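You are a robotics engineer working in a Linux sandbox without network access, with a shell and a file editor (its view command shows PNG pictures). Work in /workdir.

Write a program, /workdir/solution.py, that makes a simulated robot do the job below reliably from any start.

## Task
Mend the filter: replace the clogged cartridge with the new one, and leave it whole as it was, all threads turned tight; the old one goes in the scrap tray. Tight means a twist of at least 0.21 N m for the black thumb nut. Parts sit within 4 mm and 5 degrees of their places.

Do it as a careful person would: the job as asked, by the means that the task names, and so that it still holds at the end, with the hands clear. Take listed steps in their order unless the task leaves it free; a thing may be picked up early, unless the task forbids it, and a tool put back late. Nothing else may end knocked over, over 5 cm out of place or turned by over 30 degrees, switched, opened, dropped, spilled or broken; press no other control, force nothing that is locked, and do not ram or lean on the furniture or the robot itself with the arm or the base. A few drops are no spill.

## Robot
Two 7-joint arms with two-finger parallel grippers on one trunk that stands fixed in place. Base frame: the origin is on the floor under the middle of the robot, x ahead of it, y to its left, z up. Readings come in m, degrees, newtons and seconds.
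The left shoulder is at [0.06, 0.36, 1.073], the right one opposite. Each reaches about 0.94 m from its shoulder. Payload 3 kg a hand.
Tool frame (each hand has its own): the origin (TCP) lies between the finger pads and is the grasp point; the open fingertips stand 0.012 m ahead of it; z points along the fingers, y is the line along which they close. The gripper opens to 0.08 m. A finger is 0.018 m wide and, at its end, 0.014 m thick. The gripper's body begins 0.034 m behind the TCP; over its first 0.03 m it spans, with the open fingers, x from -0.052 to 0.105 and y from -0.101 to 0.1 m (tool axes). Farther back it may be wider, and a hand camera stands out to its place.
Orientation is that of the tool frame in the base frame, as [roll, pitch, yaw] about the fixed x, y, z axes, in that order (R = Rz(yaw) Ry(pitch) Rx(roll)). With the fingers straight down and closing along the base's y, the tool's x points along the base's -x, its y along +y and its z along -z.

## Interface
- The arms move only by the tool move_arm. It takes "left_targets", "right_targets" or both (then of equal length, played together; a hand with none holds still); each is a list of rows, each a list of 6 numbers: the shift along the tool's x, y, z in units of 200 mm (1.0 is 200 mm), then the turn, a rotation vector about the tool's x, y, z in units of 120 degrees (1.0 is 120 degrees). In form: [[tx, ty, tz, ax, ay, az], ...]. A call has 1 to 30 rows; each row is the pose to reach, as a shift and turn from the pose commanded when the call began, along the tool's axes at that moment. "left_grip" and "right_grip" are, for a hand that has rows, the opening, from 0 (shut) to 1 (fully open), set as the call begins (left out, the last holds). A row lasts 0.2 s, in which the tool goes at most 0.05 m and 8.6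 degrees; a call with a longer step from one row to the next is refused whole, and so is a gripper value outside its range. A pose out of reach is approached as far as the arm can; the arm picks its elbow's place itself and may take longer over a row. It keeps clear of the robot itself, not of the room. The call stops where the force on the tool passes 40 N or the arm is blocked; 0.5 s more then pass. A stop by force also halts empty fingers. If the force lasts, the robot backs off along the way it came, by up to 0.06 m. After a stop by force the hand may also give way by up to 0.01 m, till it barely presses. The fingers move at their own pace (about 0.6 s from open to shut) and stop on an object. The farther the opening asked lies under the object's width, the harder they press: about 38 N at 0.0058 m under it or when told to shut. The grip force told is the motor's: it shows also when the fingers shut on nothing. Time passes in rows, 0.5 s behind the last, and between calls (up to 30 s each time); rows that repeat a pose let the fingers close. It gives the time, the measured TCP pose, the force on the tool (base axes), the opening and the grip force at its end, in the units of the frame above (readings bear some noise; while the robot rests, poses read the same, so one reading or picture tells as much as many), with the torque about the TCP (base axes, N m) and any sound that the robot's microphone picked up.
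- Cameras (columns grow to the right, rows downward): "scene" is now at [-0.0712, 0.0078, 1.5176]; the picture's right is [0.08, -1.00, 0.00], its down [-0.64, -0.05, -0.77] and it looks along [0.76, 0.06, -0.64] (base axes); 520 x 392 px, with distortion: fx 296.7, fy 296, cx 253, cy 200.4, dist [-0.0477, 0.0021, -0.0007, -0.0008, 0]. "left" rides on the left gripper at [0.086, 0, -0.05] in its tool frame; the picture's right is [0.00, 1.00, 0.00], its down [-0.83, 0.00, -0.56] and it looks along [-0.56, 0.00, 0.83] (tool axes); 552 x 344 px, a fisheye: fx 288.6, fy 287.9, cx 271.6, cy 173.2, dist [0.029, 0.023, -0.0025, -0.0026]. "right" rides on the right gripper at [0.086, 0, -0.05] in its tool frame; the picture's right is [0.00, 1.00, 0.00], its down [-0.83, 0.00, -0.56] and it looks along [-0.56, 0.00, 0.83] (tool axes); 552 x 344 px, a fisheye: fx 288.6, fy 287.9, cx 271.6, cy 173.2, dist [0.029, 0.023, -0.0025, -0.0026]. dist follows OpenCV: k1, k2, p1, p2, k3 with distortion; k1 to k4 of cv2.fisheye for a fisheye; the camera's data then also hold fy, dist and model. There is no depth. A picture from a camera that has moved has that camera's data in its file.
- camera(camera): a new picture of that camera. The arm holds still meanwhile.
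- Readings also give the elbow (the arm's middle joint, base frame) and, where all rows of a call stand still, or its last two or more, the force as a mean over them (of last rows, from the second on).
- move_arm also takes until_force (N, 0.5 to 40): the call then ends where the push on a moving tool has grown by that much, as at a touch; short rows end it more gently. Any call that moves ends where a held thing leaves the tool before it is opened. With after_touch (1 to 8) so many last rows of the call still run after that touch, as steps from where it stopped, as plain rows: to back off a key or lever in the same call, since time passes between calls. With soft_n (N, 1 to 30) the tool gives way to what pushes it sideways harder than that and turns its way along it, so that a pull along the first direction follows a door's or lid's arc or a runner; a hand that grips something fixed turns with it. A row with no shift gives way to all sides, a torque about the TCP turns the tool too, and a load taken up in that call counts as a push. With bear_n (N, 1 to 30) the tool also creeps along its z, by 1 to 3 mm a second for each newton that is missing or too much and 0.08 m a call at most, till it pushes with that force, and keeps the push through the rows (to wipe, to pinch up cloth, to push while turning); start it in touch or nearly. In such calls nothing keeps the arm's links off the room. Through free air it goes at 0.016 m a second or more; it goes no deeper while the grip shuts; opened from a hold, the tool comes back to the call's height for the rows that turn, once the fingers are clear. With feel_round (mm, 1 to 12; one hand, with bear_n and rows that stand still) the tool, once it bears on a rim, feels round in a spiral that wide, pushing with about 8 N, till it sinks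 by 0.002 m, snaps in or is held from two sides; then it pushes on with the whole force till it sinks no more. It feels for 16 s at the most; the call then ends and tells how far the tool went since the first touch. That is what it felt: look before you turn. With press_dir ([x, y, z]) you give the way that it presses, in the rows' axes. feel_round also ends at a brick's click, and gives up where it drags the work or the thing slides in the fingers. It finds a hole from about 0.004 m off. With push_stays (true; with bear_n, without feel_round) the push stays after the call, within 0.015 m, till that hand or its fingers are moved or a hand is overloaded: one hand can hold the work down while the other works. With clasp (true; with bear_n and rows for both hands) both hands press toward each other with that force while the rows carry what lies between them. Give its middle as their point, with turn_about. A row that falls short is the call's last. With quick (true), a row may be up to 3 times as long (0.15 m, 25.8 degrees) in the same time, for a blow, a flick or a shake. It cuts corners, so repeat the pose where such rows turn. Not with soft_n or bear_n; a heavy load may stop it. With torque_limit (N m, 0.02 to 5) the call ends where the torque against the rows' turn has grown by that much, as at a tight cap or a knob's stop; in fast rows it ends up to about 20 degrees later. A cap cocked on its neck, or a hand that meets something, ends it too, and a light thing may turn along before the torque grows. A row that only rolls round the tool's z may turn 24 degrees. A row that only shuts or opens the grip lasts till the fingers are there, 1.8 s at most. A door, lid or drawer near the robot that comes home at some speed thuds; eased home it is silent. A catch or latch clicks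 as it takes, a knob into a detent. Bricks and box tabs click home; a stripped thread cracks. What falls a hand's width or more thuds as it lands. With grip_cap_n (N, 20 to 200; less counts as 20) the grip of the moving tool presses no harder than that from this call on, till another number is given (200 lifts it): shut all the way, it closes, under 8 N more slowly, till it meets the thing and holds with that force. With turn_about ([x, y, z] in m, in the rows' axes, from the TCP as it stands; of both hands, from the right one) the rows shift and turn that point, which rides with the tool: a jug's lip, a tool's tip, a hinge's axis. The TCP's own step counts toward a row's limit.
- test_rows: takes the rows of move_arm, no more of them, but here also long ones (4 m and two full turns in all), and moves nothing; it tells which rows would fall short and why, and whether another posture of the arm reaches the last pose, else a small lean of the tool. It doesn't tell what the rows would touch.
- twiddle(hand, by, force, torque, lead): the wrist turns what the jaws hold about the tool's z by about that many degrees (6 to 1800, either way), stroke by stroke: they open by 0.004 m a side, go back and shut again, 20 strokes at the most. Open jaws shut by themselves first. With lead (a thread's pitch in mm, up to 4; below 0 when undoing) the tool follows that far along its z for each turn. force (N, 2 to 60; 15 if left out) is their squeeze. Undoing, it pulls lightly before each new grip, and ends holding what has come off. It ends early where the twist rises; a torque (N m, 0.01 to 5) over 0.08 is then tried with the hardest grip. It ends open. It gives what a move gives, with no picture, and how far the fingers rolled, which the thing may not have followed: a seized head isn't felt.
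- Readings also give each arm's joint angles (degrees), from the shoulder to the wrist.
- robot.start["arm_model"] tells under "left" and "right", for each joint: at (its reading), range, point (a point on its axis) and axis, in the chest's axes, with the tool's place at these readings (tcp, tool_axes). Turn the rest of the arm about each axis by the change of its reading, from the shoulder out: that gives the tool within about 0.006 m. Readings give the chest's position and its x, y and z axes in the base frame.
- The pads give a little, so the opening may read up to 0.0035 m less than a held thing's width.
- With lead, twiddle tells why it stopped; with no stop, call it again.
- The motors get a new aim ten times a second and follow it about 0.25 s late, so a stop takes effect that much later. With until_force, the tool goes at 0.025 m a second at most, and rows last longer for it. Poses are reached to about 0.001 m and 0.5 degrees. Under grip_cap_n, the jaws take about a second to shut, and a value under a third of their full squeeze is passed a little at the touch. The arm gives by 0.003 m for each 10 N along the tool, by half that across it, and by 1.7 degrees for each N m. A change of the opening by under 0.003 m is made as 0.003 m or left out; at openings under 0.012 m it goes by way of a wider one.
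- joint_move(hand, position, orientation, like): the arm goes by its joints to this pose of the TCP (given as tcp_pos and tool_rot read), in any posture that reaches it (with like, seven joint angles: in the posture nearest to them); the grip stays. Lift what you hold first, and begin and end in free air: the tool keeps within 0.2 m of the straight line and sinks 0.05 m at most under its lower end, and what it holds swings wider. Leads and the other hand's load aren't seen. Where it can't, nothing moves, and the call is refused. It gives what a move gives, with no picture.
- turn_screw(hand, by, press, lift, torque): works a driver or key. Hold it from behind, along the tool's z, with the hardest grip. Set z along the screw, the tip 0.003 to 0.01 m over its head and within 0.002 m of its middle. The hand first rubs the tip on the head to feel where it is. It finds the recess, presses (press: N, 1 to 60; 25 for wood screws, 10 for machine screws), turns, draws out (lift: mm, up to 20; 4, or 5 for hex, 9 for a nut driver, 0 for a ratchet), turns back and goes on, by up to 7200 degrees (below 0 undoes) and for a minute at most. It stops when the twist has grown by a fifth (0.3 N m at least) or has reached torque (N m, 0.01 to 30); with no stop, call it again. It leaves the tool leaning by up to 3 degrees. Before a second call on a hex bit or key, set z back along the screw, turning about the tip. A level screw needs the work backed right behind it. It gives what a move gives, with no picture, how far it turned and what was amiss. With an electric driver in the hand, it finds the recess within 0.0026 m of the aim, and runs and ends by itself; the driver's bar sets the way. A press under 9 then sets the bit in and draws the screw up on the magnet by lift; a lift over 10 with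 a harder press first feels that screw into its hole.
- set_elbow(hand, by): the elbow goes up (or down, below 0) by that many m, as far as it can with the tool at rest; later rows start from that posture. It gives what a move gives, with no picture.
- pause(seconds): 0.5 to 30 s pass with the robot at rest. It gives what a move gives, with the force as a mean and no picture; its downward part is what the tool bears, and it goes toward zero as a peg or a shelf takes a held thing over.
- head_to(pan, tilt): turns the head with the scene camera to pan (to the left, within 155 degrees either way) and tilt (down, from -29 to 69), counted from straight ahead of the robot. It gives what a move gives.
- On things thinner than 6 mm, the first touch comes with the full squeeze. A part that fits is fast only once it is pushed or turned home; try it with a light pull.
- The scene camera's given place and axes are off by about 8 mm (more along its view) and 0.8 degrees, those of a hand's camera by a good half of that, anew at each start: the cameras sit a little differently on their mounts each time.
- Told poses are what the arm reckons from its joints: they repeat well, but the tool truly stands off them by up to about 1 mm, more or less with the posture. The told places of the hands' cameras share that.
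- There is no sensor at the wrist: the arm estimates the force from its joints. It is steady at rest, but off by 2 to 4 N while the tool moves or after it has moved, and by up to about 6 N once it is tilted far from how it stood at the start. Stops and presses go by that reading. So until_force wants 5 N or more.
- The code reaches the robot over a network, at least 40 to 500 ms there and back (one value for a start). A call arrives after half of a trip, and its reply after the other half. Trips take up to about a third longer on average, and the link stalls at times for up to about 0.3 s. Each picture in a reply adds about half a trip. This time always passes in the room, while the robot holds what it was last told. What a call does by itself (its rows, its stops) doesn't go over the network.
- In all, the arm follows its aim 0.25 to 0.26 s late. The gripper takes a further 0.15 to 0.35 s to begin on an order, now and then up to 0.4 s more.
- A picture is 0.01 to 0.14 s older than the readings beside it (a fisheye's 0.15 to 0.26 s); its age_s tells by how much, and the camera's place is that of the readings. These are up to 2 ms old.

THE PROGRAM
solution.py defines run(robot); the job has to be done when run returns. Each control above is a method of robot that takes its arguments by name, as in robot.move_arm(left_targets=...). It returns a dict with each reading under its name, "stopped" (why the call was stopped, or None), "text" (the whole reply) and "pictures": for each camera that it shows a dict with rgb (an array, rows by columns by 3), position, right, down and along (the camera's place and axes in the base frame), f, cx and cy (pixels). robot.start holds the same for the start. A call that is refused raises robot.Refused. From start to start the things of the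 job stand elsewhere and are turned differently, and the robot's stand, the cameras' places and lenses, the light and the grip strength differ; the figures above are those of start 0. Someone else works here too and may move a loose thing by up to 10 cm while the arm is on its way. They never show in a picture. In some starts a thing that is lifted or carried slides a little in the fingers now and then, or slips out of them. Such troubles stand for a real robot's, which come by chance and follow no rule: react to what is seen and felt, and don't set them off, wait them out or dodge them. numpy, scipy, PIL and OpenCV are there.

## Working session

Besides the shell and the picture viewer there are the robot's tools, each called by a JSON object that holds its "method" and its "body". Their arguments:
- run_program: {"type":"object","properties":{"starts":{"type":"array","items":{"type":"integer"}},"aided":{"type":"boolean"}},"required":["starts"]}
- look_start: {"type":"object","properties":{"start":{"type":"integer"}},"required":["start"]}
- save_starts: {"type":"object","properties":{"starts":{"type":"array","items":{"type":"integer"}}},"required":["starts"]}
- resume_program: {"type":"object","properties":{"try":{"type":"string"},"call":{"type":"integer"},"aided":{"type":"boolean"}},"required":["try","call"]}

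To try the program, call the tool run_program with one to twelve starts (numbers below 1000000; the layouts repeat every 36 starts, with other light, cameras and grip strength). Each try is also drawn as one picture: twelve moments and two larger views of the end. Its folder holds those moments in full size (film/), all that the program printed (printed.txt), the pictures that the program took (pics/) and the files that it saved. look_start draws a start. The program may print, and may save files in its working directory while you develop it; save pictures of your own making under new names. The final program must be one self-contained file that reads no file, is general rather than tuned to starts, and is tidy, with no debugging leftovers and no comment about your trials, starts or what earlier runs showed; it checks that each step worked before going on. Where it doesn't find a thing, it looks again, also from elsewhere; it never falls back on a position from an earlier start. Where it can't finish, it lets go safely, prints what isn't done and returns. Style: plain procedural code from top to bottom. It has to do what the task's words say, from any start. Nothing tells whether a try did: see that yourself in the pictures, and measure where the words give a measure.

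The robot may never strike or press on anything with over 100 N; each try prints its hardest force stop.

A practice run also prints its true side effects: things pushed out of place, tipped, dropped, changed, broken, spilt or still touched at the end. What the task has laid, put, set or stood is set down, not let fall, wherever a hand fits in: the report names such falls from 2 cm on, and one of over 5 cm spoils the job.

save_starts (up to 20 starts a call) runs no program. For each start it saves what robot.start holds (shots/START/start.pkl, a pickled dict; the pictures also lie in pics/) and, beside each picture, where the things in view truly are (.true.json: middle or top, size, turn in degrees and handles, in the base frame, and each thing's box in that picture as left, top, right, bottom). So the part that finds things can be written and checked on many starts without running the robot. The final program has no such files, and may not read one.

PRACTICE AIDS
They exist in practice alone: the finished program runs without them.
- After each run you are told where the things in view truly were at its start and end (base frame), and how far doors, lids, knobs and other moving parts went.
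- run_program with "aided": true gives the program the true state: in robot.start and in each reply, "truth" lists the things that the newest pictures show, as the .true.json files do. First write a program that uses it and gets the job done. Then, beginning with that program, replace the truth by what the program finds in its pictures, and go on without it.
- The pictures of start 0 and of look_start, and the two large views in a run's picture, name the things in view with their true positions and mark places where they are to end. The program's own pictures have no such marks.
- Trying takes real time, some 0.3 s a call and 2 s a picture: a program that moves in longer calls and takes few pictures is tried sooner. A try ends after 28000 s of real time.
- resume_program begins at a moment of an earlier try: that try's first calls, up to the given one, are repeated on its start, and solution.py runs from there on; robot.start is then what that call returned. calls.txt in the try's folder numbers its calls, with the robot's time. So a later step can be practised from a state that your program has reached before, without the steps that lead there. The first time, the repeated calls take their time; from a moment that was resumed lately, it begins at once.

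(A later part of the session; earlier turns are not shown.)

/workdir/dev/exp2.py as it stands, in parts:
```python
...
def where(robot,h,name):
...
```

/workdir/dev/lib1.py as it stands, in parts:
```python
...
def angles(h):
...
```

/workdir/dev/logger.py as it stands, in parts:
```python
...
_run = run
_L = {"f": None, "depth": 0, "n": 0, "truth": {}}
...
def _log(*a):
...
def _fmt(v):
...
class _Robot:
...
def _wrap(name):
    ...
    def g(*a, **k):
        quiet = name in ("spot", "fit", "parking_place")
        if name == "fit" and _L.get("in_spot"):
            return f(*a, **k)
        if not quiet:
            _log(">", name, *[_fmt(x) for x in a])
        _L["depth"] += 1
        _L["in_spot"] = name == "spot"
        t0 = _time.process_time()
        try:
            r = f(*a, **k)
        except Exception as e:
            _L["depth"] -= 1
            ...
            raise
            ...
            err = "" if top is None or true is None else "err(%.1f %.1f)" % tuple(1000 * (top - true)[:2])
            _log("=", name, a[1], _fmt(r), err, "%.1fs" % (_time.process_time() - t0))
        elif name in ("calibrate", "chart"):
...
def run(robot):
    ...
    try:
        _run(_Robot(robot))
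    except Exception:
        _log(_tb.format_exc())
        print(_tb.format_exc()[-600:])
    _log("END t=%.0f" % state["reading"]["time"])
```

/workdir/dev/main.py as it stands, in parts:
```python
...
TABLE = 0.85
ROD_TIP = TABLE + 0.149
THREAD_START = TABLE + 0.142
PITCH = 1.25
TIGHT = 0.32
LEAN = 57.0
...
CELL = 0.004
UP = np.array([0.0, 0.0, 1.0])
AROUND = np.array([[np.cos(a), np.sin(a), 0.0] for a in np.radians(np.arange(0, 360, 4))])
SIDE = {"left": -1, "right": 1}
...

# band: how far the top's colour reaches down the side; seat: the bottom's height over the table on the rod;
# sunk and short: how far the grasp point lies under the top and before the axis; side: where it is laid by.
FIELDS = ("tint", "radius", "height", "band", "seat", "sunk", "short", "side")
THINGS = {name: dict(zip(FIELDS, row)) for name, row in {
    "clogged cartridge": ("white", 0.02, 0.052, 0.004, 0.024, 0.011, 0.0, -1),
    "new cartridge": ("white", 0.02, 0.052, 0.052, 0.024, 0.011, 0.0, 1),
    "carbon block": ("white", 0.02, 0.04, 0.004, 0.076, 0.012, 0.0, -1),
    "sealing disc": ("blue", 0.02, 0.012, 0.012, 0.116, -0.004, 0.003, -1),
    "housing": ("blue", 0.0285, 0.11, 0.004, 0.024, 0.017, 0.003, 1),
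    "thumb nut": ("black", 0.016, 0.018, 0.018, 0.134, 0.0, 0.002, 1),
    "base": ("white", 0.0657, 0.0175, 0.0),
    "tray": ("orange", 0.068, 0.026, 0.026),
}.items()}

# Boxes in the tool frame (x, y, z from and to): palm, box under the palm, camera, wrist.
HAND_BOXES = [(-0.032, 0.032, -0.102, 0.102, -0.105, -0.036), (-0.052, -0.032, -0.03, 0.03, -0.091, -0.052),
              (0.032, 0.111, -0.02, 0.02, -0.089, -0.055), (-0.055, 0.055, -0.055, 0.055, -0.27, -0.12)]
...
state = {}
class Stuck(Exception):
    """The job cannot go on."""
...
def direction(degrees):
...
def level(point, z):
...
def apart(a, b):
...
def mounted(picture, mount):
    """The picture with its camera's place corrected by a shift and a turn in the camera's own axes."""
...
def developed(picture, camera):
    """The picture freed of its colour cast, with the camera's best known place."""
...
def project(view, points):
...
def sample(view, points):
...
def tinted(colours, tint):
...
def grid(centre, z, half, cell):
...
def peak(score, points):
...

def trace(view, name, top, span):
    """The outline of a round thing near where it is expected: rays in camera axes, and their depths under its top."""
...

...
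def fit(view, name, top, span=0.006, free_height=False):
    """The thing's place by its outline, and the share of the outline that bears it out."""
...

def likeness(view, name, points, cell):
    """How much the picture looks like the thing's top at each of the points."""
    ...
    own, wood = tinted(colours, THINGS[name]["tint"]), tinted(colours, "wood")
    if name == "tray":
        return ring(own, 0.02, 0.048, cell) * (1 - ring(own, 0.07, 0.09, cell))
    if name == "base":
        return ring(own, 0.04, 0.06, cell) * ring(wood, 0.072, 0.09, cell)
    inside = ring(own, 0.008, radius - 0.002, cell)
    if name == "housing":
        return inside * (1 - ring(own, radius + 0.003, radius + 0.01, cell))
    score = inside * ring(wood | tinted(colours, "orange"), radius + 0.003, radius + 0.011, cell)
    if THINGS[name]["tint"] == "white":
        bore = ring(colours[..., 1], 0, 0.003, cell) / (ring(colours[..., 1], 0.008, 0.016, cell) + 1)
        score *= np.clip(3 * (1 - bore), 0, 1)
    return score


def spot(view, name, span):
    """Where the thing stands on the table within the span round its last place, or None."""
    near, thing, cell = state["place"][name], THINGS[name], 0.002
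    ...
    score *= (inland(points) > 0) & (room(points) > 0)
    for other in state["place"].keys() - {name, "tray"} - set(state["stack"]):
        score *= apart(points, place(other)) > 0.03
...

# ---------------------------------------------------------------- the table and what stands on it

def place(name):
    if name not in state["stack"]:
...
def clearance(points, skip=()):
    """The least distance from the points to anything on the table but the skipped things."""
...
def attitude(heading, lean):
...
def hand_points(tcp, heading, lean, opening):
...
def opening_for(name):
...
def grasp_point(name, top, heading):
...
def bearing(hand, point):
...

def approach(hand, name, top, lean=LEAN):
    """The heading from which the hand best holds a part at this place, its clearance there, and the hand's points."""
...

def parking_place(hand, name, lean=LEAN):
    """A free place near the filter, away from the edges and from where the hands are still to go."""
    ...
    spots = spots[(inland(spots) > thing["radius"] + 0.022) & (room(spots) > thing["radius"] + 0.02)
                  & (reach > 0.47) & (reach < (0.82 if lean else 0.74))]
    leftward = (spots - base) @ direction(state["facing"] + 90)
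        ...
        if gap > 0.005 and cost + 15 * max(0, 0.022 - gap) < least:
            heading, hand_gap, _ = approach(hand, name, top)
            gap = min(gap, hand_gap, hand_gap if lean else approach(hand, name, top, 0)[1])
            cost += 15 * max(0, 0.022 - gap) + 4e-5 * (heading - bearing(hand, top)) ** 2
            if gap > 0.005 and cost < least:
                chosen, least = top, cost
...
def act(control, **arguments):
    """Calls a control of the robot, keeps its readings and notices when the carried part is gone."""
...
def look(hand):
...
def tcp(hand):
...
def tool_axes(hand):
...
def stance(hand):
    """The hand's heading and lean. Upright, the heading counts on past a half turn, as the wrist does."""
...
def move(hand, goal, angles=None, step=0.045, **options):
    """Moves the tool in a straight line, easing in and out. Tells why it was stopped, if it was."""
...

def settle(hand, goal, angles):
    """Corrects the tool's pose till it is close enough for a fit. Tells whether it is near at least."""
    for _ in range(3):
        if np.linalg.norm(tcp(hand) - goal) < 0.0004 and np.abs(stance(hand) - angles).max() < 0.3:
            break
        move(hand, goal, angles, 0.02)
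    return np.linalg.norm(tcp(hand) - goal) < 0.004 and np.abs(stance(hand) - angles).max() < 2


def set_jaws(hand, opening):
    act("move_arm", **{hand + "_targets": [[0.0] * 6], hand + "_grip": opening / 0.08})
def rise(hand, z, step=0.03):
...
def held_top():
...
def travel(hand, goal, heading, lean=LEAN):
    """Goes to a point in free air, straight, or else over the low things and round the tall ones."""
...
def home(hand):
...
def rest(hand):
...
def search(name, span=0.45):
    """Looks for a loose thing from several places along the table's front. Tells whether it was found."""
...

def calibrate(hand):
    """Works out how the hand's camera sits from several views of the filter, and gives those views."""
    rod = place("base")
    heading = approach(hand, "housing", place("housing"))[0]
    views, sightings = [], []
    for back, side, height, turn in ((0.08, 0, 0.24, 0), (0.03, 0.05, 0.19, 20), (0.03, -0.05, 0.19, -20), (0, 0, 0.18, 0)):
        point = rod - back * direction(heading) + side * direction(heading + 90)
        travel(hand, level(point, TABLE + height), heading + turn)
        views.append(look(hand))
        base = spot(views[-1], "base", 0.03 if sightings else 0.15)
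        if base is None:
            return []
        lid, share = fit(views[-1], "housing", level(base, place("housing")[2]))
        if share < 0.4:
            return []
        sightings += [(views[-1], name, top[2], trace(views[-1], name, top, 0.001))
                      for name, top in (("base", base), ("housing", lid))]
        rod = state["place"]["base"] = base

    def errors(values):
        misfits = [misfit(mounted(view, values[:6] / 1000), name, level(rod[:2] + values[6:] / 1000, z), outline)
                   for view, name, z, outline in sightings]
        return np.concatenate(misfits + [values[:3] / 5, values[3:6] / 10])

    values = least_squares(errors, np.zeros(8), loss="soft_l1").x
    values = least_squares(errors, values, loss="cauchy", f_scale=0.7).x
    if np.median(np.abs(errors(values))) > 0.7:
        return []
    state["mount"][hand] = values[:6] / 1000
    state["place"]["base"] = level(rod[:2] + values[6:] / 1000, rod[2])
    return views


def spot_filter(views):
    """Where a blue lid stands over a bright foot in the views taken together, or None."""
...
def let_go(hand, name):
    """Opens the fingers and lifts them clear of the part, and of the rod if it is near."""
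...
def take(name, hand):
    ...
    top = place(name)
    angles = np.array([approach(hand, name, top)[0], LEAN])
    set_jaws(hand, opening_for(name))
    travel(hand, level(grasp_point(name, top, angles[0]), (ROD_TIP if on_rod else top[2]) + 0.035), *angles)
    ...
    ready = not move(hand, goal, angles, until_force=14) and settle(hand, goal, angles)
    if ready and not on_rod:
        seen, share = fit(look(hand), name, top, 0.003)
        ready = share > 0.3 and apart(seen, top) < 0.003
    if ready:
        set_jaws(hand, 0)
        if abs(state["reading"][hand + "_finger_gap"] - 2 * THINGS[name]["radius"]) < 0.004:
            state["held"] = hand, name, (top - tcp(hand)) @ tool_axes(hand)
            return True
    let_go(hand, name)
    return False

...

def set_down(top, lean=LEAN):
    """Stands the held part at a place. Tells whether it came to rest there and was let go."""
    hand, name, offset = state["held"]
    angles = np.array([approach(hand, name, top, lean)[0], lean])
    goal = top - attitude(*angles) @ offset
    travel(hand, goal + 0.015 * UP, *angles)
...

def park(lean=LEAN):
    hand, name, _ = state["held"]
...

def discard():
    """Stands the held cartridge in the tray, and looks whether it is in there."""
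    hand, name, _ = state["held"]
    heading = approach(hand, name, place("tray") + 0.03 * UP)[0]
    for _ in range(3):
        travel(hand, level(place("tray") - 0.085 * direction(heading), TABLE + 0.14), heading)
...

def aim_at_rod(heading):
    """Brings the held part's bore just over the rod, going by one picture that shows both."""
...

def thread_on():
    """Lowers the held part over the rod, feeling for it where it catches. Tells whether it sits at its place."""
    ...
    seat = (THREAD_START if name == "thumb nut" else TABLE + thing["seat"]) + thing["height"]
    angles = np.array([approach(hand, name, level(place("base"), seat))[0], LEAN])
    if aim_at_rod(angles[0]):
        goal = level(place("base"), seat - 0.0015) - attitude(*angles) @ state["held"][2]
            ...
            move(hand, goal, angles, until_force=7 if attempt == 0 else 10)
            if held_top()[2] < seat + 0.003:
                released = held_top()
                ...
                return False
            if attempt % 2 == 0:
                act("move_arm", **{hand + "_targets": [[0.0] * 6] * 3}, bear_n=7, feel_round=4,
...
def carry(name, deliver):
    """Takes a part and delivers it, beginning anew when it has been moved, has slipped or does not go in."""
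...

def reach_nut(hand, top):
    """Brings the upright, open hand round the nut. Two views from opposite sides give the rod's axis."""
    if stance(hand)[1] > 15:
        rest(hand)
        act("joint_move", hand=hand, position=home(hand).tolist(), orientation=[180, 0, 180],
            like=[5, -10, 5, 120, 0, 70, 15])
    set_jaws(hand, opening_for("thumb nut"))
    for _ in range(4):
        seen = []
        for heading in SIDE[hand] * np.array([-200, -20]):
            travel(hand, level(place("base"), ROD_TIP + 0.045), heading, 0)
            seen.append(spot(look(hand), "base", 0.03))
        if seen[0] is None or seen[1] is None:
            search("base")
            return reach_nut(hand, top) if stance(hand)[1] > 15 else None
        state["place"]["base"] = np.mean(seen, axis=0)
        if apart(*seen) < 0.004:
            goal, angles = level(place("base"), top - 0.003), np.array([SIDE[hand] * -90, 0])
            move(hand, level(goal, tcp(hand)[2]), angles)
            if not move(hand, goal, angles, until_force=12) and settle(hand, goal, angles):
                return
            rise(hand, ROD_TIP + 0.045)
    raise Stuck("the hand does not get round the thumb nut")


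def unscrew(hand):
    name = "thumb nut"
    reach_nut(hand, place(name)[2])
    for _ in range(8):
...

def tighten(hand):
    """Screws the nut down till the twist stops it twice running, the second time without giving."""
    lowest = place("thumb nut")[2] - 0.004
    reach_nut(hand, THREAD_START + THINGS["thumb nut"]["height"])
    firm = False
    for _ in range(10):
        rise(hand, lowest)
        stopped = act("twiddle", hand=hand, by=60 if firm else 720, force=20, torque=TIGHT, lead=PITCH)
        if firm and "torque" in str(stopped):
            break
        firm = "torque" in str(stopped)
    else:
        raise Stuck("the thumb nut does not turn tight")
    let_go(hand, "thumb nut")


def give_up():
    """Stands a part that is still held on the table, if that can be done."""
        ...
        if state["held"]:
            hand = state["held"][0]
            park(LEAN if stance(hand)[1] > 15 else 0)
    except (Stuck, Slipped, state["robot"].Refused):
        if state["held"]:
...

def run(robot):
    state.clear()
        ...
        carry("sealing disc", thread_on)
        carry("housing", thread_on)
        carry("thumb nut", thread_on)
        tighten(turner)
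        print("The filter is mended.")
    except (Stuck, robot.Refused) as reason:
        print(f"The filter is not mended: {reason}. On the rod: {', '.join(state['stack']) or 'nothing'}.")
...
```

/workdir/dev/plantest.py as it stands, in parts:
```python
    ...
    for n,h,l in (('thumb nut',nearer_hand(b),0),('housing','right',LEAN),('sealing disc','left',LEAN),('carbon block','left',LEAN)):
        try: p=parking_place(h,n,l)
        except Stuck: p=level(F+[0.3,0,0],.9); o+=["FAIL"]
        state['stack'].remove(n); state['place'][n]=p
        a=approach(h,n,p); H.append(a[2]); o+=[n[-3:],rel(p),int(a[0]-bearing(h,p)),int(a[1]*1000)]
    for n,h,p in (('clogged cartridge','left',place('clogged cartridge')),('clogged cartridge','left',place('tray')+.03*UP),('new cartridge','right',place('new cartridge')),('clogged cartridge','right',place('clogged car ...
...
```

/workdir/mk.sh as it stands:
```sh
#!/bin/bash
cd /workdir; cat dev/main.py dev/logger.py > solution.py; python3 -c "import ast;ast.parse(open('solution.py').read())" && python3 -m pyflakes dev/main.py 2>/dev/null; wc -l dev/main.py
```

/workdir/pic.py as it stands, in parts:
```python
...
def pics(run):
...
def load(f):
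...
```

View /workdir/m1.png

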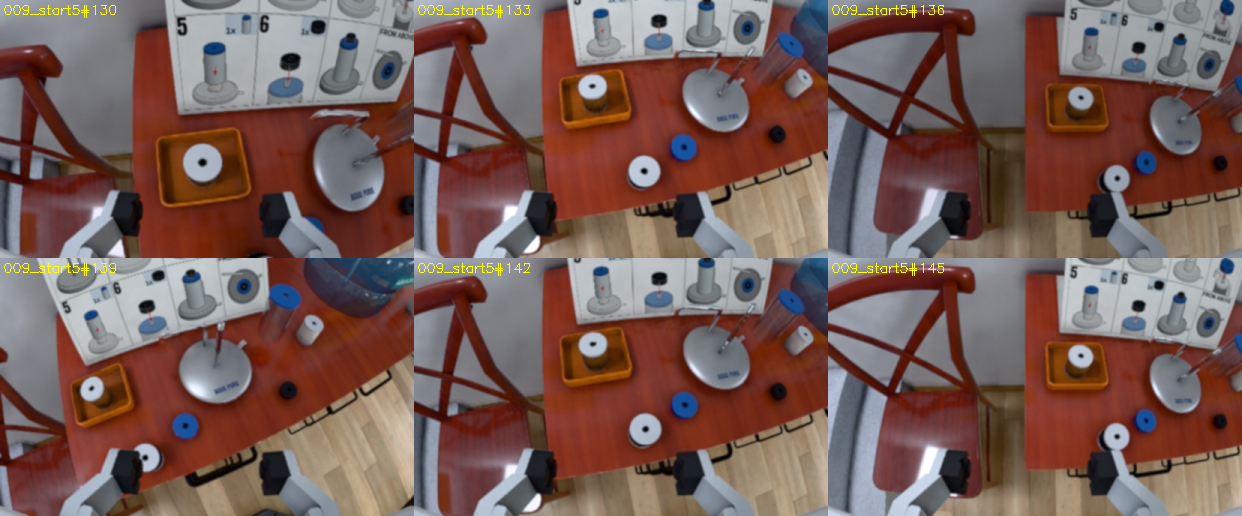

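```bash
cd /workdir; cat > t.py <<'E'
import sys; sys.path.insert(0,'dev')
from main import *
from pic import *
state['mount']={c:np.zeros(6) for c in ('left','right')}
state['mount']['left']=np.array([1.5,-0.1,-4.4,-7.2,3.5,-3.6])/1000
P=pics('009_start5')
for c in (123,130,133,136,142):
    v=developed(load(P[c]),'left')
    for n,z in (('tray',.876),('clogged cartridge',.902)):
        G=grid([.75,.265],z,.14,.002); sc=likeness(v,n,G,.002); top,val=peak(sc,G)
        print(c,n,top.round(3),round(float(val),2),end=' ')
        if n!='tray':
            t,sh=fit(v,n,top,.008); r=fit(v,n,t,.003,True); print(t.round(4),sh,r)
    G=grid([.751,.265],.876,.05,.01); C=sample(v,G)[5]
    print([tuple(int(x) for x in c) for c in C]); print(((C[:,1]-C[:,2])/(C[:,0]-C[:,2])).round(2), 'wood',sample(v,grid([.66,.33],.85,.01,.01))[1,1])
E
python3 t.py
```

```text
123 tray [0.748 0.259 0.876] 0.99 123 clogged cartridge [0.704 0.125 0.902] 0.42 [0.7069 0.1167 0.902 ] 0.15555555555555556 (array([0.67807153, 0.20543335, 1.02921504]), np.float64(0.4222222222222222))
[(148, 67, 1), (146, 71, 19), (165, 82, 25), (180, 91, 28), (185, 95, 31), (191, 99, 33), (191, 97, 26), (193, 99, 26), (175, 88, 22), (123, 56, 6), (149, 69, 1)]
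[0.45 0.41 0.41 0.41 0.42 0.42 0.43 0.44 0.43 0.43 0.46] wood [180.78049 187.1456  194.64085]
130 tray [0.75  0.263 0.876] 0.8 130 clogged cartridge [0.748 0.263 0.902] 1.0 [0.7475 0.2617 0.902 ] 0.43333333333333335 (array([0.74406616, 0.26385161, 0.9180601 ]), np.float64(1.0))
[(108, 50, 0), (75, 29, 2), (78, 32, 2), (173, 179, 187), (176, 182, 189), (35, 37, 41), (179, 184, 193), (177, 172, 176), (127, 63, 16), (81, 34, 2), (102, 46, 2)]
[ 0.46  0.38  0.4   0.61  0.57  0.68  0.62 -3.52  0.43  0.4   0.44] wood [132.56354   47.384186  25.591454]
133 tray [0.75  0.263 0.876] 0.7 133 clogged cartridge [0.61  0.213 0.902] 1.0 [0.609  0.2148 0.902 ] 0.8444444444444444 (array([0.60780915, 0.21616898, 0.90813668]), np.float64(0.8444444444444444))
[(131, 61, 2), (98, 43, 6), (94, 40, 4), (160, 149, 146), (199, 207, 217), (198, 207, 216), (201, 208, 216), (138, 83, 48), (146, 72, 14), (96, 42, 2), (131, 63, 7)]
[0.46 0.4  0.4  0.21 0.51 0.52 0.51 0.39 0.44 0.42 0.45] wood [153.33331  64.36781  47.84698]
136 tray [0.75  0.259 0.876] 0.68 136 clogged cartridge [0.61  0.221 0.902] 0.98 [0.6097 0.2181 0.902 ] 0.9666666666666667 (array([0.6078025 , 0.22201776, 0.91083106]), np.float64(0.9555555555555556))
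[(95, 41, 0), (77, 32, 1), (91, 70, 66), (161, 167, 174), (163, 169, 175), (163, 170, 176), (119, 113, 115), (105, 53, 9), (119, 58, 6), (111, 54, 6), (102, 47, 2)]
[ 0.43  0.4   0.14  0.54  0.5   0.48 -0.54  0.46  0.46  0.45  0.45] wood [124.36111   50.493965  36.91279 ]
142 tray [0.75  0.263 0.876] 0.7 142 clogged cartridge [0.61  0.213 0.902] 1.0 [0.6089 0.215  0.902 ] 0.9 (array([0.60767924, 0.21613121, 0.90760879]), np.float64(0.8444444444444444))
[(117, 54, 2), (96, 43, 6), (91, 38, 4), (146, 136, 134), (188, 195, 205), (188, 196, 204), (189, 196, 205), (123, 71, 38), (137, 67, 10), (92, 40, 3), (126, 60, 6)]
[0.45 0.41 0.39 0.16 0.57 0.49 0.56 0.38 0.44 0.42 0.45] wood [145.0239    60.44239   44.043556]
```

```bash
cd /workdir; python3 - <<'E'
s=open('dev/main.py').read()
def rep(a,b,n=1):
    global s
    assert s.count(a)>=1,a
    assert n==0 or s.count(a)==n,(a,s.count(a))
    s=s.replace(a,b)
def between(a,b,new):
    global s
    i=s.index(a); j=s.index(b,i); s=s[:i]+new+s[j:]
between('# band: how far','# Boxes in the tool','''# band: how far the top's colour reaches down the side; seat: the bottom's height over the table on the rod;
# sunk and short: how far the grasp point lies under the top and before the axis; lean: the fingers' angle from
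# the vertical; side: the side of the filter on which the part is laid by (1 is right).
FIELDS = ("tint", "radius", "height", "band", "seat", "sunk", "short", "lean", "side")
THINGS = {name: dict(zip(FIELDS, row)) for name, row in {
    "clogged cartridge": ("white", 0.02, 0.052, 0.004, 0.024, 0.011, 0.0, LEAN, -1),
    "new cartridge": ("white", 0.02, 0.052, 0.052, 0.024, 0.011, 0.0, LEAN, 1),
    "carbon block": ("white", 0.02, 0.04, 0.004, 0.076, 0.012, 0.0, LEAN, -1),
    "sealing disc": ("blue", 0.02, 0.012, 0.012, 0.116, -0.005, 0.002, 50.0, -1),
    "housing": ("blue", 0.0285, 0.11, 0.004, 0.024, 0.017, 0.003, LEAN, 1),
    "thumb nut": ("black", 0.016, 0.018, 0.018, 0.134, 0.0, 0.002, 50.0, 1),
    "base": ("white", 0.0657, 0.0175, 0.0),
    "tray": ("orange", 0.068, 0.026, 0.026),
}.items()}

''')
rep("-0.03, 0.03, -0.091, -0.052)","-0.03, 0.03, -0.091, -0.046)")
between('def trace(','def likeness(','''def trace(view, name, top, radius, span):
    """The points of a round thing's outline that lie within the span of where it is expected."""
    thing = THINGS[name]
    rim = top + radius * AROUND
    rim[((view["eye"] - rim) * AROUND).sum(1) > 0, 2] -= thing["band"]
    step = 0.5 * np.linalg.norm(top - view["eye"]) / view["f"]
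    offsets = step * np.arange(-int(span / step) - 8, int(span / step) + 9)
    colours = sample(view, rim[:, None] + offsets[:, None] * AROUND[:, None])
    own = tinted(colours, thing["tint"])
    change = np.nan_to_num(np.linalg.norm(colours[:, 7:-3] - colours[:, 3:-7], axis=2))
    change *= own[:, :-10] * np.where(own[:, 10:], 0.4, 1.0)
    index = np.clip(change.argmax(1), 1, change.shape[1] - 2)
    before, at, after = (change[np.arange(len(rim)), index + k] for k in (-1, 0, 1))
    good = (np.minimum(before, after) > 0.6 * at) & (np.maximum(before, after) <= at) & (at > 8)
    shift = offsets[index + 5] + 0.5 * step * (before - after) / np.minimum(before - 2 * at + after, -1e-6)
    return (rim + shift[:, None] * AROUND)[good]


def misfit(circle, points, radius):
    return np.append(apart(points, np.append(circle[:2], 0)) - circle[2], 0.3 * (circle[2] - radius))


def fit(view, name, top, span=0.006):
    """The thing's place and apparent radius by its outline, or (None, None) if the outline doesn't bear them out."""
    pixel = np.linalg.norm(top - view["eye"]) / view["f"]
    radius = THINGS[name]["radius"] / pixel
    circle = np.append(top[:2] / pixel, radius)
    for width in (span, span / 2, 0.001):
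        points = trace(view, name, level(circle * pixel, top[2]), circle[2] * pixel, width) / pixel
        if len(points) < 12:
            return None, None
        for scale in (2.0, 0.5):
            circle = least_squares(misfit, circle, loss="cauchy", f_scale=scale, args=(points, radius)).x
    borne = np.sum(np.abs(misfit(circle, points, radius)) < 1) / len(AROUND)
    if borne < 0.25 or abs(circle[2] - radius) > 1.5 + 0.06 * radius:
        return None, None
    return level(circle * pixel, top[2]), circle[2] * pixel


''')
between('    for other in state["place"].keys() - {name, "tray"}','\n\n# ---------------------------------------------------------------- the table','''    if name == "tray":
        top, value = peak(score, points)
        if value < 0.55:
            return None
        blob = tinted(sample(view, points), "orange") & (apart(points, top) < 0.08)
        return level(np.array(cv2.minAreaRect(1000 * points[blob][:, :2].astype(np.float32))[0]) / 1000, top[2])
    for other in state["place"].keys() - {name, "tray"} - set(state["stack"]):
        score *= apart(points, place(other)) > THINGS[other]["radius"] + 0.01
    for _ in range(3):
        top, value = peak(score, points)
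        seen = fit(view, name, top, 0.008)[0] if value > 0.3 else None
        if seen is not None:
            return seen
        score *= apart(points, top) > thing["radius"]
    return None
''')
# approach / parking with per-part lean
between('def approach(','def parking_place(','''def approach(hand, name, top, upright=False):
    """The heading and lean at which the hand best holds a part at this place, its clearance, and its points."""
    skip = {name} | ({"rod", *state["stack"]} if apart(top, place("base")) < 0.01 else set())
    skip |= {"tray"} if apart(top, place("tray")) < 0.04 else set()
    turns = np.arange(-54, 55, 6)
    headings = SIDE[hand] * (2 * turns - 110) if upright else bearing(hand, top) + turns
    lean = 0 if upright else THINGS[name]["lean"]
    hands = [hand_points(grasp_point(name, top, heading), heading, lean, opening_for(name)) for heading in headings]
    gaps = np.array([clearance(points, skip) for points in hands])
    best = np.argmax(np.minimum(gaps, 0.025) - 6e-6 * turns**2)
    return np.array([headings[best], lean]), gaps[best], hands[best]


''')
rep('def parking_place(hand, name, lean=LEAN):','def parking_place(hand, name, upright):')
rep('(reach < (0.82 if lean else 0.74))','(reach < (0.74 if upright else 0.82))')
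rep('''            heading, hand_gap, _ = approach(hand, name, top)
            gap = min(gap, hand_gap, hand_gap if lean else approach(hand, name, top, 0)[1])
            cost += 15 * max(0, 0.022 - gap) + 4e-5 * (heading - bearing(hand, top)) ** 2
''','''            angles, hand_gap, _ = approach(hand, name, top)
            gap = min(gap, hand_gap, approach(hand, name, top, upright)[1])
            cost += 15 * max(0, 0.022 - gap) + 4e-5 * (angles[0] - bearing(hand, top)) ** 2
''')
between('def settle(','def set_jaws','''def settle(hand, goal, angles):
    """Corrects the tool's pose unless it is close already or bears on something. Tells whether it is near."""
    for _ in range(2):
        close = np.linalg.norm(tcp(hand) - goal) < 0.0006 and np.abs(stance(hand) - angles).max() < 0.45
        if not close and np.linalg.norm(state["reading"][hand + "_contact_force"]) < 8:
            move(hand, goal, angles, 0.02)
    return np.linalg.norm(tcp(hand) - goal) < 0.004 and np.abs(stance(hand) - angles).max() < 2


''')
between('def calibrate(','def spot_filter(','''def calibrate(hand):
    """Works out how the hand's camera sits from several views of the filter, and gives those views."""
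    heading = approach(hand, "housing", place("housing"))[0][0]
    views, sightings = [], []
    for back, height, turn in ((0.09, 0.24, 0), (0.03, 0.21, 32), (0, 0.25, 0), (0.03, 0.21, -32)):
        travel(hand, level(place("base") - back * direction(heading + turn), TABLE + height), heading + turn)
        view = look(hand)
        views.append(view)
        base = fit(view, "base", place("base"), 0.008)[0] if sightings else spot(view, "base", 0.15)
        lid = None if base is None else fit(view, "housing", level(base, place("housing")[2]))[0]
        if lid is not None:
            sightings += [(view, (top - view["eye"]) @ view["axes"], top[2]) for top in (base, lid)]
            state["place"]["base"] = base

    def misses(values):
        errors = [values[:3] / 2.5, values[3:6] / 5]
        for view, ray, z in sightings:
            camera = mounted(view, values[:6] / 1000)
            ray = camera["axes"] @ ray
            point = camera["eye"] + ray * (z - camera["eye"][2]) / ray[2]
            errors.append((1000 * (point - place("base"))[:2] - values[6:]) / 0.3)
        return np.concatenate(errors)

    values = least_squares(misses, np.zeros(8), loss="soft_l1", f_scale=2).x
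    if len(sightings) < 6 or np.abs(misses(values)).max() > 8:
        return []
    state["mount"][hand] = values[:6] / 1000
    state["place"]["base"] = place("base") + np.append(values[6:], 0) / 1000
    return views


''')
rep('''    angles = np.array([approach(hand, name, top)[0], LEAN])
    set_jaws''','''    angles = approach(hand, name, top)[0]
    set_jaws''')
rep('''        seen, share = fit(look(hand), name, top, 0.003)
        ready = share > 0.3 and apart(seen, top) < 0.003
''','''        seen, state["radius"] = fit(look(hand), name, top, 0.003)
        ready = seen is not None and apart(seen, top) < 0.003
''')
rep('''def set_down(top, lean=LEAN):''','''def set_down(top, upright=False):''')
rep('''    angles = np.array([approach(hand, name, top, lean)[0], lean])
''','''    angles = approach(hand, name, top, upright)[0]
''')
between('def park(','def discard(','''def park():
    hand, name, _ = state["held"]
    upright = stance(hand)[1] < 25
    for _ in range(3):
        top = parking_place(hand, name, upright)
        if set_down(top, upright):
            return True
        state["room"][0] = np.minimum(state["room"][0], apart(grid(state["corner"] + 0.6, 0, 0.6, CELL), top))
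    raise Stuck(f"the {name} cannot be set down")


''')
rep('''place("tray") + 0.03 * UP)[0]
    for''','''place("tray") + 0.03 * UP)[0][0]
    for''')
between('def aim_at_rod(','def thread_on(','''def aim_at_rod(angles):
    """Brings the held part's bore just over the rod, going by one picture that shows both."""
    hand, name, _ = state["held"]
    thing = THINGS[name]
    z = ROD_TIP + 0.012 + thing["height"]
    for back in np.array([0, 0.03, 0.06]) + (0.095 if name == "housing" else 0.045):
        top = level(place("base") - back * direction(angles[0]), z)
        travel(hand, top - attitude(*angles) @ state["held"][2], *angles)
        view = look(hand)
        top, radius = fit(view, name, held_top(), 0.005)
        if top is not None:
            top = view["eye"] + (top - view["eye"]) * state["radius"] / radius
            state["held"] = hand, name, (top - tcp(hand)) @ tool_axes(hand)
            state["radius"] = THINGS[name]["radius"] * 0 + state["radius"]
        hidden = project(view, held_top() + (thing["radius"] + 0.001) * AROUND)
        cv2.fillPoly(view["image"], [hidden.round().astype(np.int32)], (np.nan,) * 3)
        base = fit(view, "base", place("base"))[0]
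        if base is None:
            base = spot(view, "base", 0.15)
        if base is not None:
            moved, state["place"]["base"] = apart(base, place("base")), base
            if moved < 0.01:
                goal = level(base, z) - attitude(*angles) @ state["held"][2]
                move(hand, goal, angles, 0.02)
                move(hand, goal - 0.007 * UP, angles)
                return settle(hand, goal - 0.007 * UP, angles)
    return False


''')
rep('''            state["radius"] = THINGS[name]["radius"] * 0 + state["radius"]
''','')
rep('''    angles = np.array([approach(hand, name, level(place("base"), seat))[0], LEAN])
    if aim_at_rod(angles[0]):''','''    angles = approach(hand, name, level(place("base"), seat))[0]
    if aim_at_rod(angles):''')
rep('if held_top()[2] < seat + 0.003:','if held_top()[2] < seat + 0.002 + 0.0006 * attempt:')
rep('if attempt % 2 == 0:','if attempt % 2 == 1:')
rep('        park(0)\n','        park()\n')
rep('''            hand = state["held"][0]
            park(LEAN if stance(hand)[1] > 15 else 0)
''','''            park()
''')
open('dev/main.py','w').write(s)
s=open('dev/logger.py').read()
s=s.replace('''            _log("=", name, a[1], _fmt(r), err, "%.1fs" % (_time.process_time() - t0))''','''            _log("=", name, a[1], _fmt(top), "r%.2f" % (1000 * r[1]) if name == "fit" and top is not None else "", err)''')
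open('dev/logger.py','w').write(s)
s=open('dev/plantest.py').read()
s=s.replace("parking_place(h,n,l)","parking_place(h,n,l==0)").replace("int(a[0]-bearing","int(a[0][0]-bearing")
open('dev/plantest.py','w').write(s)
E
cat > t.py <<'E'
import sys; sys.path.insert(0,'dev')
from main import *
from pic import *
np.set_printoptions(precision=4,suppress=True)
state['mount']={c:np.zeros(6) for c in ('left','right')}
# replay fits of earlier logs with the new fit
for run in ('009_start1','009_start5'):
    P=pics(run); call=None
    for l in open(f'runs/{run}/log.txt'):
        if m:=re.match(r" *< calibrate (\{.*\})",l): state['mount'].update({k:np.array(v)/1000 for k,v in eval(m[1]).items()})
        if m:=re.match(r' *#(\d+) cam (\w+)',l): call=int(m[1]); cam=m[2]
        if (m:=re.match(r' *= (fit|spot) (.*?) \(?\[(.*?)\](.*)',l)) and 35<call<315 and m[2]!='tray':
            top=np.array(m[3].split(),float); v=developed(load(P[call]),cam)
            if m[1]=='fit' and m[2]=='base': continue
            if m[1]=='fit' and top[2]>1: top[2]=ROD_TIP+.012+THINGS[m[2]]['height']
            t,r=fit(v,m[2],top+[.002,-.002,0])
            print(call,m[1],m[2][:7],None if t is None else ((t-top)[:2]*1000).round(1).tolist(),r and round(r*1000,2),end=' | ')
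    print()
E
python3 t.py
```

```text
41 spot base [-0.3, 0.1] 65.44 | 45 spot base [0.1, -0.1] 65.51 | 67 spot base [0.5, 0.4] 65.18 | 84 spot base [0.3, -0.3] 65.32 | 97 spot base [0.3, -0.1] 65.3 | 114 spot base [0.5, -0.0] 65.24 | 137 spot clogged [2.1, 0.2] 21.62 | 142 spot new car [-0.4, -0.8] 20.76 | 146 fit new car [-0.6, -0.5] 20.73 | 151 fit new car [-0.1, -0.1] 20.53 | 161 spot base [0.4, 0.2] 65.26 | 166 spot carbon  [-0.9, 0.5] 20.84 | 172 fit carbon  [-0.8, 0.4] 20.7 | 177 fit carbon  [-0.2, 0.1] 20.55 | 203 spot base [-0.0, -0.1] 65.24 | 208 spot carbon  [-0.7, 0.6] 20.81 | 215 fit carbon  [-0.7, 0.3] 20.63 | 220 fit carbon  [-0.4, 0.1] 20.62 | 230 spot base [0.5, -0.2] 65.25 | 235 spot sealing [-0.9, 0.4] 20.84 | 242 fit sealing [-0.8, 0.3] 20.79 | 247 fit sealing [-0.2, 0.1] 20.56 | 255 spot base [0.3, -0.2] 65.23 | 260 spot housing [0.0, -0.1] 28.72 | 264 spot housing [-0.2, 0.0] 28.74 | 269 fit housing [-0.0, -0.1] 28.54 | 274 fit housing [-0.1, -0.0] 29.03 | 286 spot base [0.4, 0.3] 65.2 | 291 spot thumb n [0.0, -0.0] 15.89 | 298 fit thumb n [0.1, 0.1] 15.95 | 304 fit thumb n [0.0, -0.0] 15.9 | 314 spot base [0.3, 0.3] 65.22 | 
41 spot base [-0.1, 0.0] 65.65 | 45 spot base [0.2, 0.0] 65.53 | 64 spot base [0.3, 0.3] 65.35 | 79 spot base [0.1, -0.1] 65.48 | 97 spot base [0.1, -0.1] 65.51 | 113 spot base [0.2, -0.0] 65.4 | 155 spot clogged [1.7, 2.0] 21.82 | 159 spot new car [-0.4, -1.0] 20.94 | 166 fit new car [-0.5, -0.6] 20.76 | 172 fit new car [-0.0, -0.0] 20.87 | 195 spot base [-0.0, 0.0] 65.67 | 200 spot new car [-0.6, -0.9] 20.95 | 207 fit new car [-0.5, -0.7] 20.78 | 212 fit new car [-0.1, -0.0] 20.68 | 238 spot base [-0.0, 0.0] 65.6 | 243 spot new car [-0.2, -1.1] 20.92 | 250 fit new car [-0.4, -0.8] 20.8 | 255 fit new car [-0.1, 0.0] 20.75 |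 281 spot base [-0.0, -0.0] 65.64 | 286 spot new car [-0.3, -1.0] 20.92 | 291 fit new car [-0.7, -0.5] 20.74 | 296 fit new car [-0.1, -0.1] 20.89 | 
```

```bash
cd /workdir; python3 - <<'E'
s=open('dev/main.py').read()
def rep(a,b,n=1):
    global s
    assert s.count(a)>=1,a
    assert n==0 or s.count(a)==n,(a,s.count(a))
    s=s.replace(a,b)
def between(a,b,new):
    global s
    i=s.index(a); j=s.index(b,i); s=s[:i]+new+s[j:]
rep('("white", 0.02, ','("white", 0.0205, ',3)
rep('("blue", 0.02, ','("blue", 0.0205, ')
rep('0.0657','0.0654')
rep('''    if ready and not on_rod:
        seen, state["radius"] = fit(look(hand), name, top, 0.003)
        ready = seen is not None and apart(seen, top) < 0.003
''','''    if ready:
        view = look(hand)
        seen, state["radius"] = fit(view, name, top, 0.003)
        if on_rod and name != "housing":
            seen = fit(view, "base", place("base"), 0.003)[0]
        ready = seen is not None and apart(seen, top) < 0.003 or on_rod
''')
between('def reach_nut(','def unscrew(','''def reach_nut(hand, top):
    """Brings the upright, open hand round the nut. Two views from opposite sides give the rod's axis."""
    for _ in range(5):
        if stance(hand)[1] > 15:
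            rest(hand)
            act("joint_move", hand=hand, position=home(hand).tolist(), orientation=[180, 0, 180],
                like=[5, -10, 5, 120, 0, 70, 15])
        set_jaws(hand, opening_for("thumb nut"))
        seen = []
        for heading in SIDE[hand] * np.array([-200, -20]):
            travel(hand, level(place("base"), ROD_TIP + 0.045), heading, 0)
            seen.append(spot(look(hand), "base", 0.03))
        if seen[0] is None or seen[1] is None:
            search("base")
            continue
        state["place"]["base"] = np.mean(seen, axis=0)
        if apart(*seen) < 0.006:
            goal, angles = level(place("base"), top - 0.003), np.array([SIDE[hand] * -90, 0])
            move(hand, level(goal, tcp(hand)[2]), angles)
            if not move(hand, goal, angles, until_force=12) and settle(hand, goal, angles):
                view = look(hand)
                fit(view, "housing", place("housing"), 0.003), fit(view, "base", place("base"), 0.003)
                return
            rise(hand, ROD_TIP + 0.045)
    raise Stuck("the hand does not get round the thumb nut")


''')
between('def tighten(','def give_up(','''def tighten(hand):
    """Screws the nut down till the twist stops it twice running. Tells whether it went all the way down."""
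    lowest = place("thumb nut")[2] - 0.004
    reach_nut(hand, THREAD_START + THINGS["thumb nut"]["height"])
    stops = 0
    for _ in range(10):
        rise(hand, lowest)
        stopped = act("twiddle", hand=hand, by=60 if stops else 720, force=20, torque=TIGHT, lead=PITCH)
        stops = stops + 1 if "torque" in str(stopped) else 0
        if stops == 2:
            break
    down = tcp(hand)[2] < lowest + 0.0035
    let_go(hand, "thumb nut")
    return stops == 2 and down


''')
rep('''        carry("housing", thread_on)
        carry("thumb nut", thread_on)
        tighten(turner)
        print("The filter is mended.")
''','''        for attempt in range(2):
            if attempt:
                unscrew(turner)
                carry("housing", park)
            carry("housing", thread_on)
            carry("thumb nut", thread_on)
            if tighten(turner):
                break
        else:
            raise Stuck("the thumb nut does not turn down tight on the housing")
        print("The filter is mended.")
''')
open('dev/main.py','w').write(s)
s=open('dev/logger.py').read()
s=s.replace('''        _run(_Robot(robot))
''','''        _run(_Robot(robot))
        if POST and robot.start.get("truth") and "thumb nut" in state["stack"] and "new cartridge" in state["stack"]:
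            _post()
''').replace('''def run(robot):''','''POST = True


def _post():
    hand = state["away"]
    move(hand, level(tcp(hand), 0.999))
    set_jaws(hand, 0)
    for sign, n in ((1, 7),):
        for k in range(n):
            act("move_arm", **{hand + "_targets": [[0, 0, 0, 0, 0, sign * 1.0 / 120]] * 3})
            act("pause", seconds=0.5)
            tq = state["reading"][hand + "_ft_torque"]
            state["robot"].camera(camera=hand)
            _log("POST", sign, k, tq, "h%.1f" % stance(hand)[0], [(n, t["yaw"]) for n, t in _L["truth"].items() if "nut" in n or "base" in n])
    let_go(hand, "thumb nut")


def run(robot):''')
open('dev/logger.py','w').write(s)
E
./mk.sh
```

```text
906 dev/main.py
```

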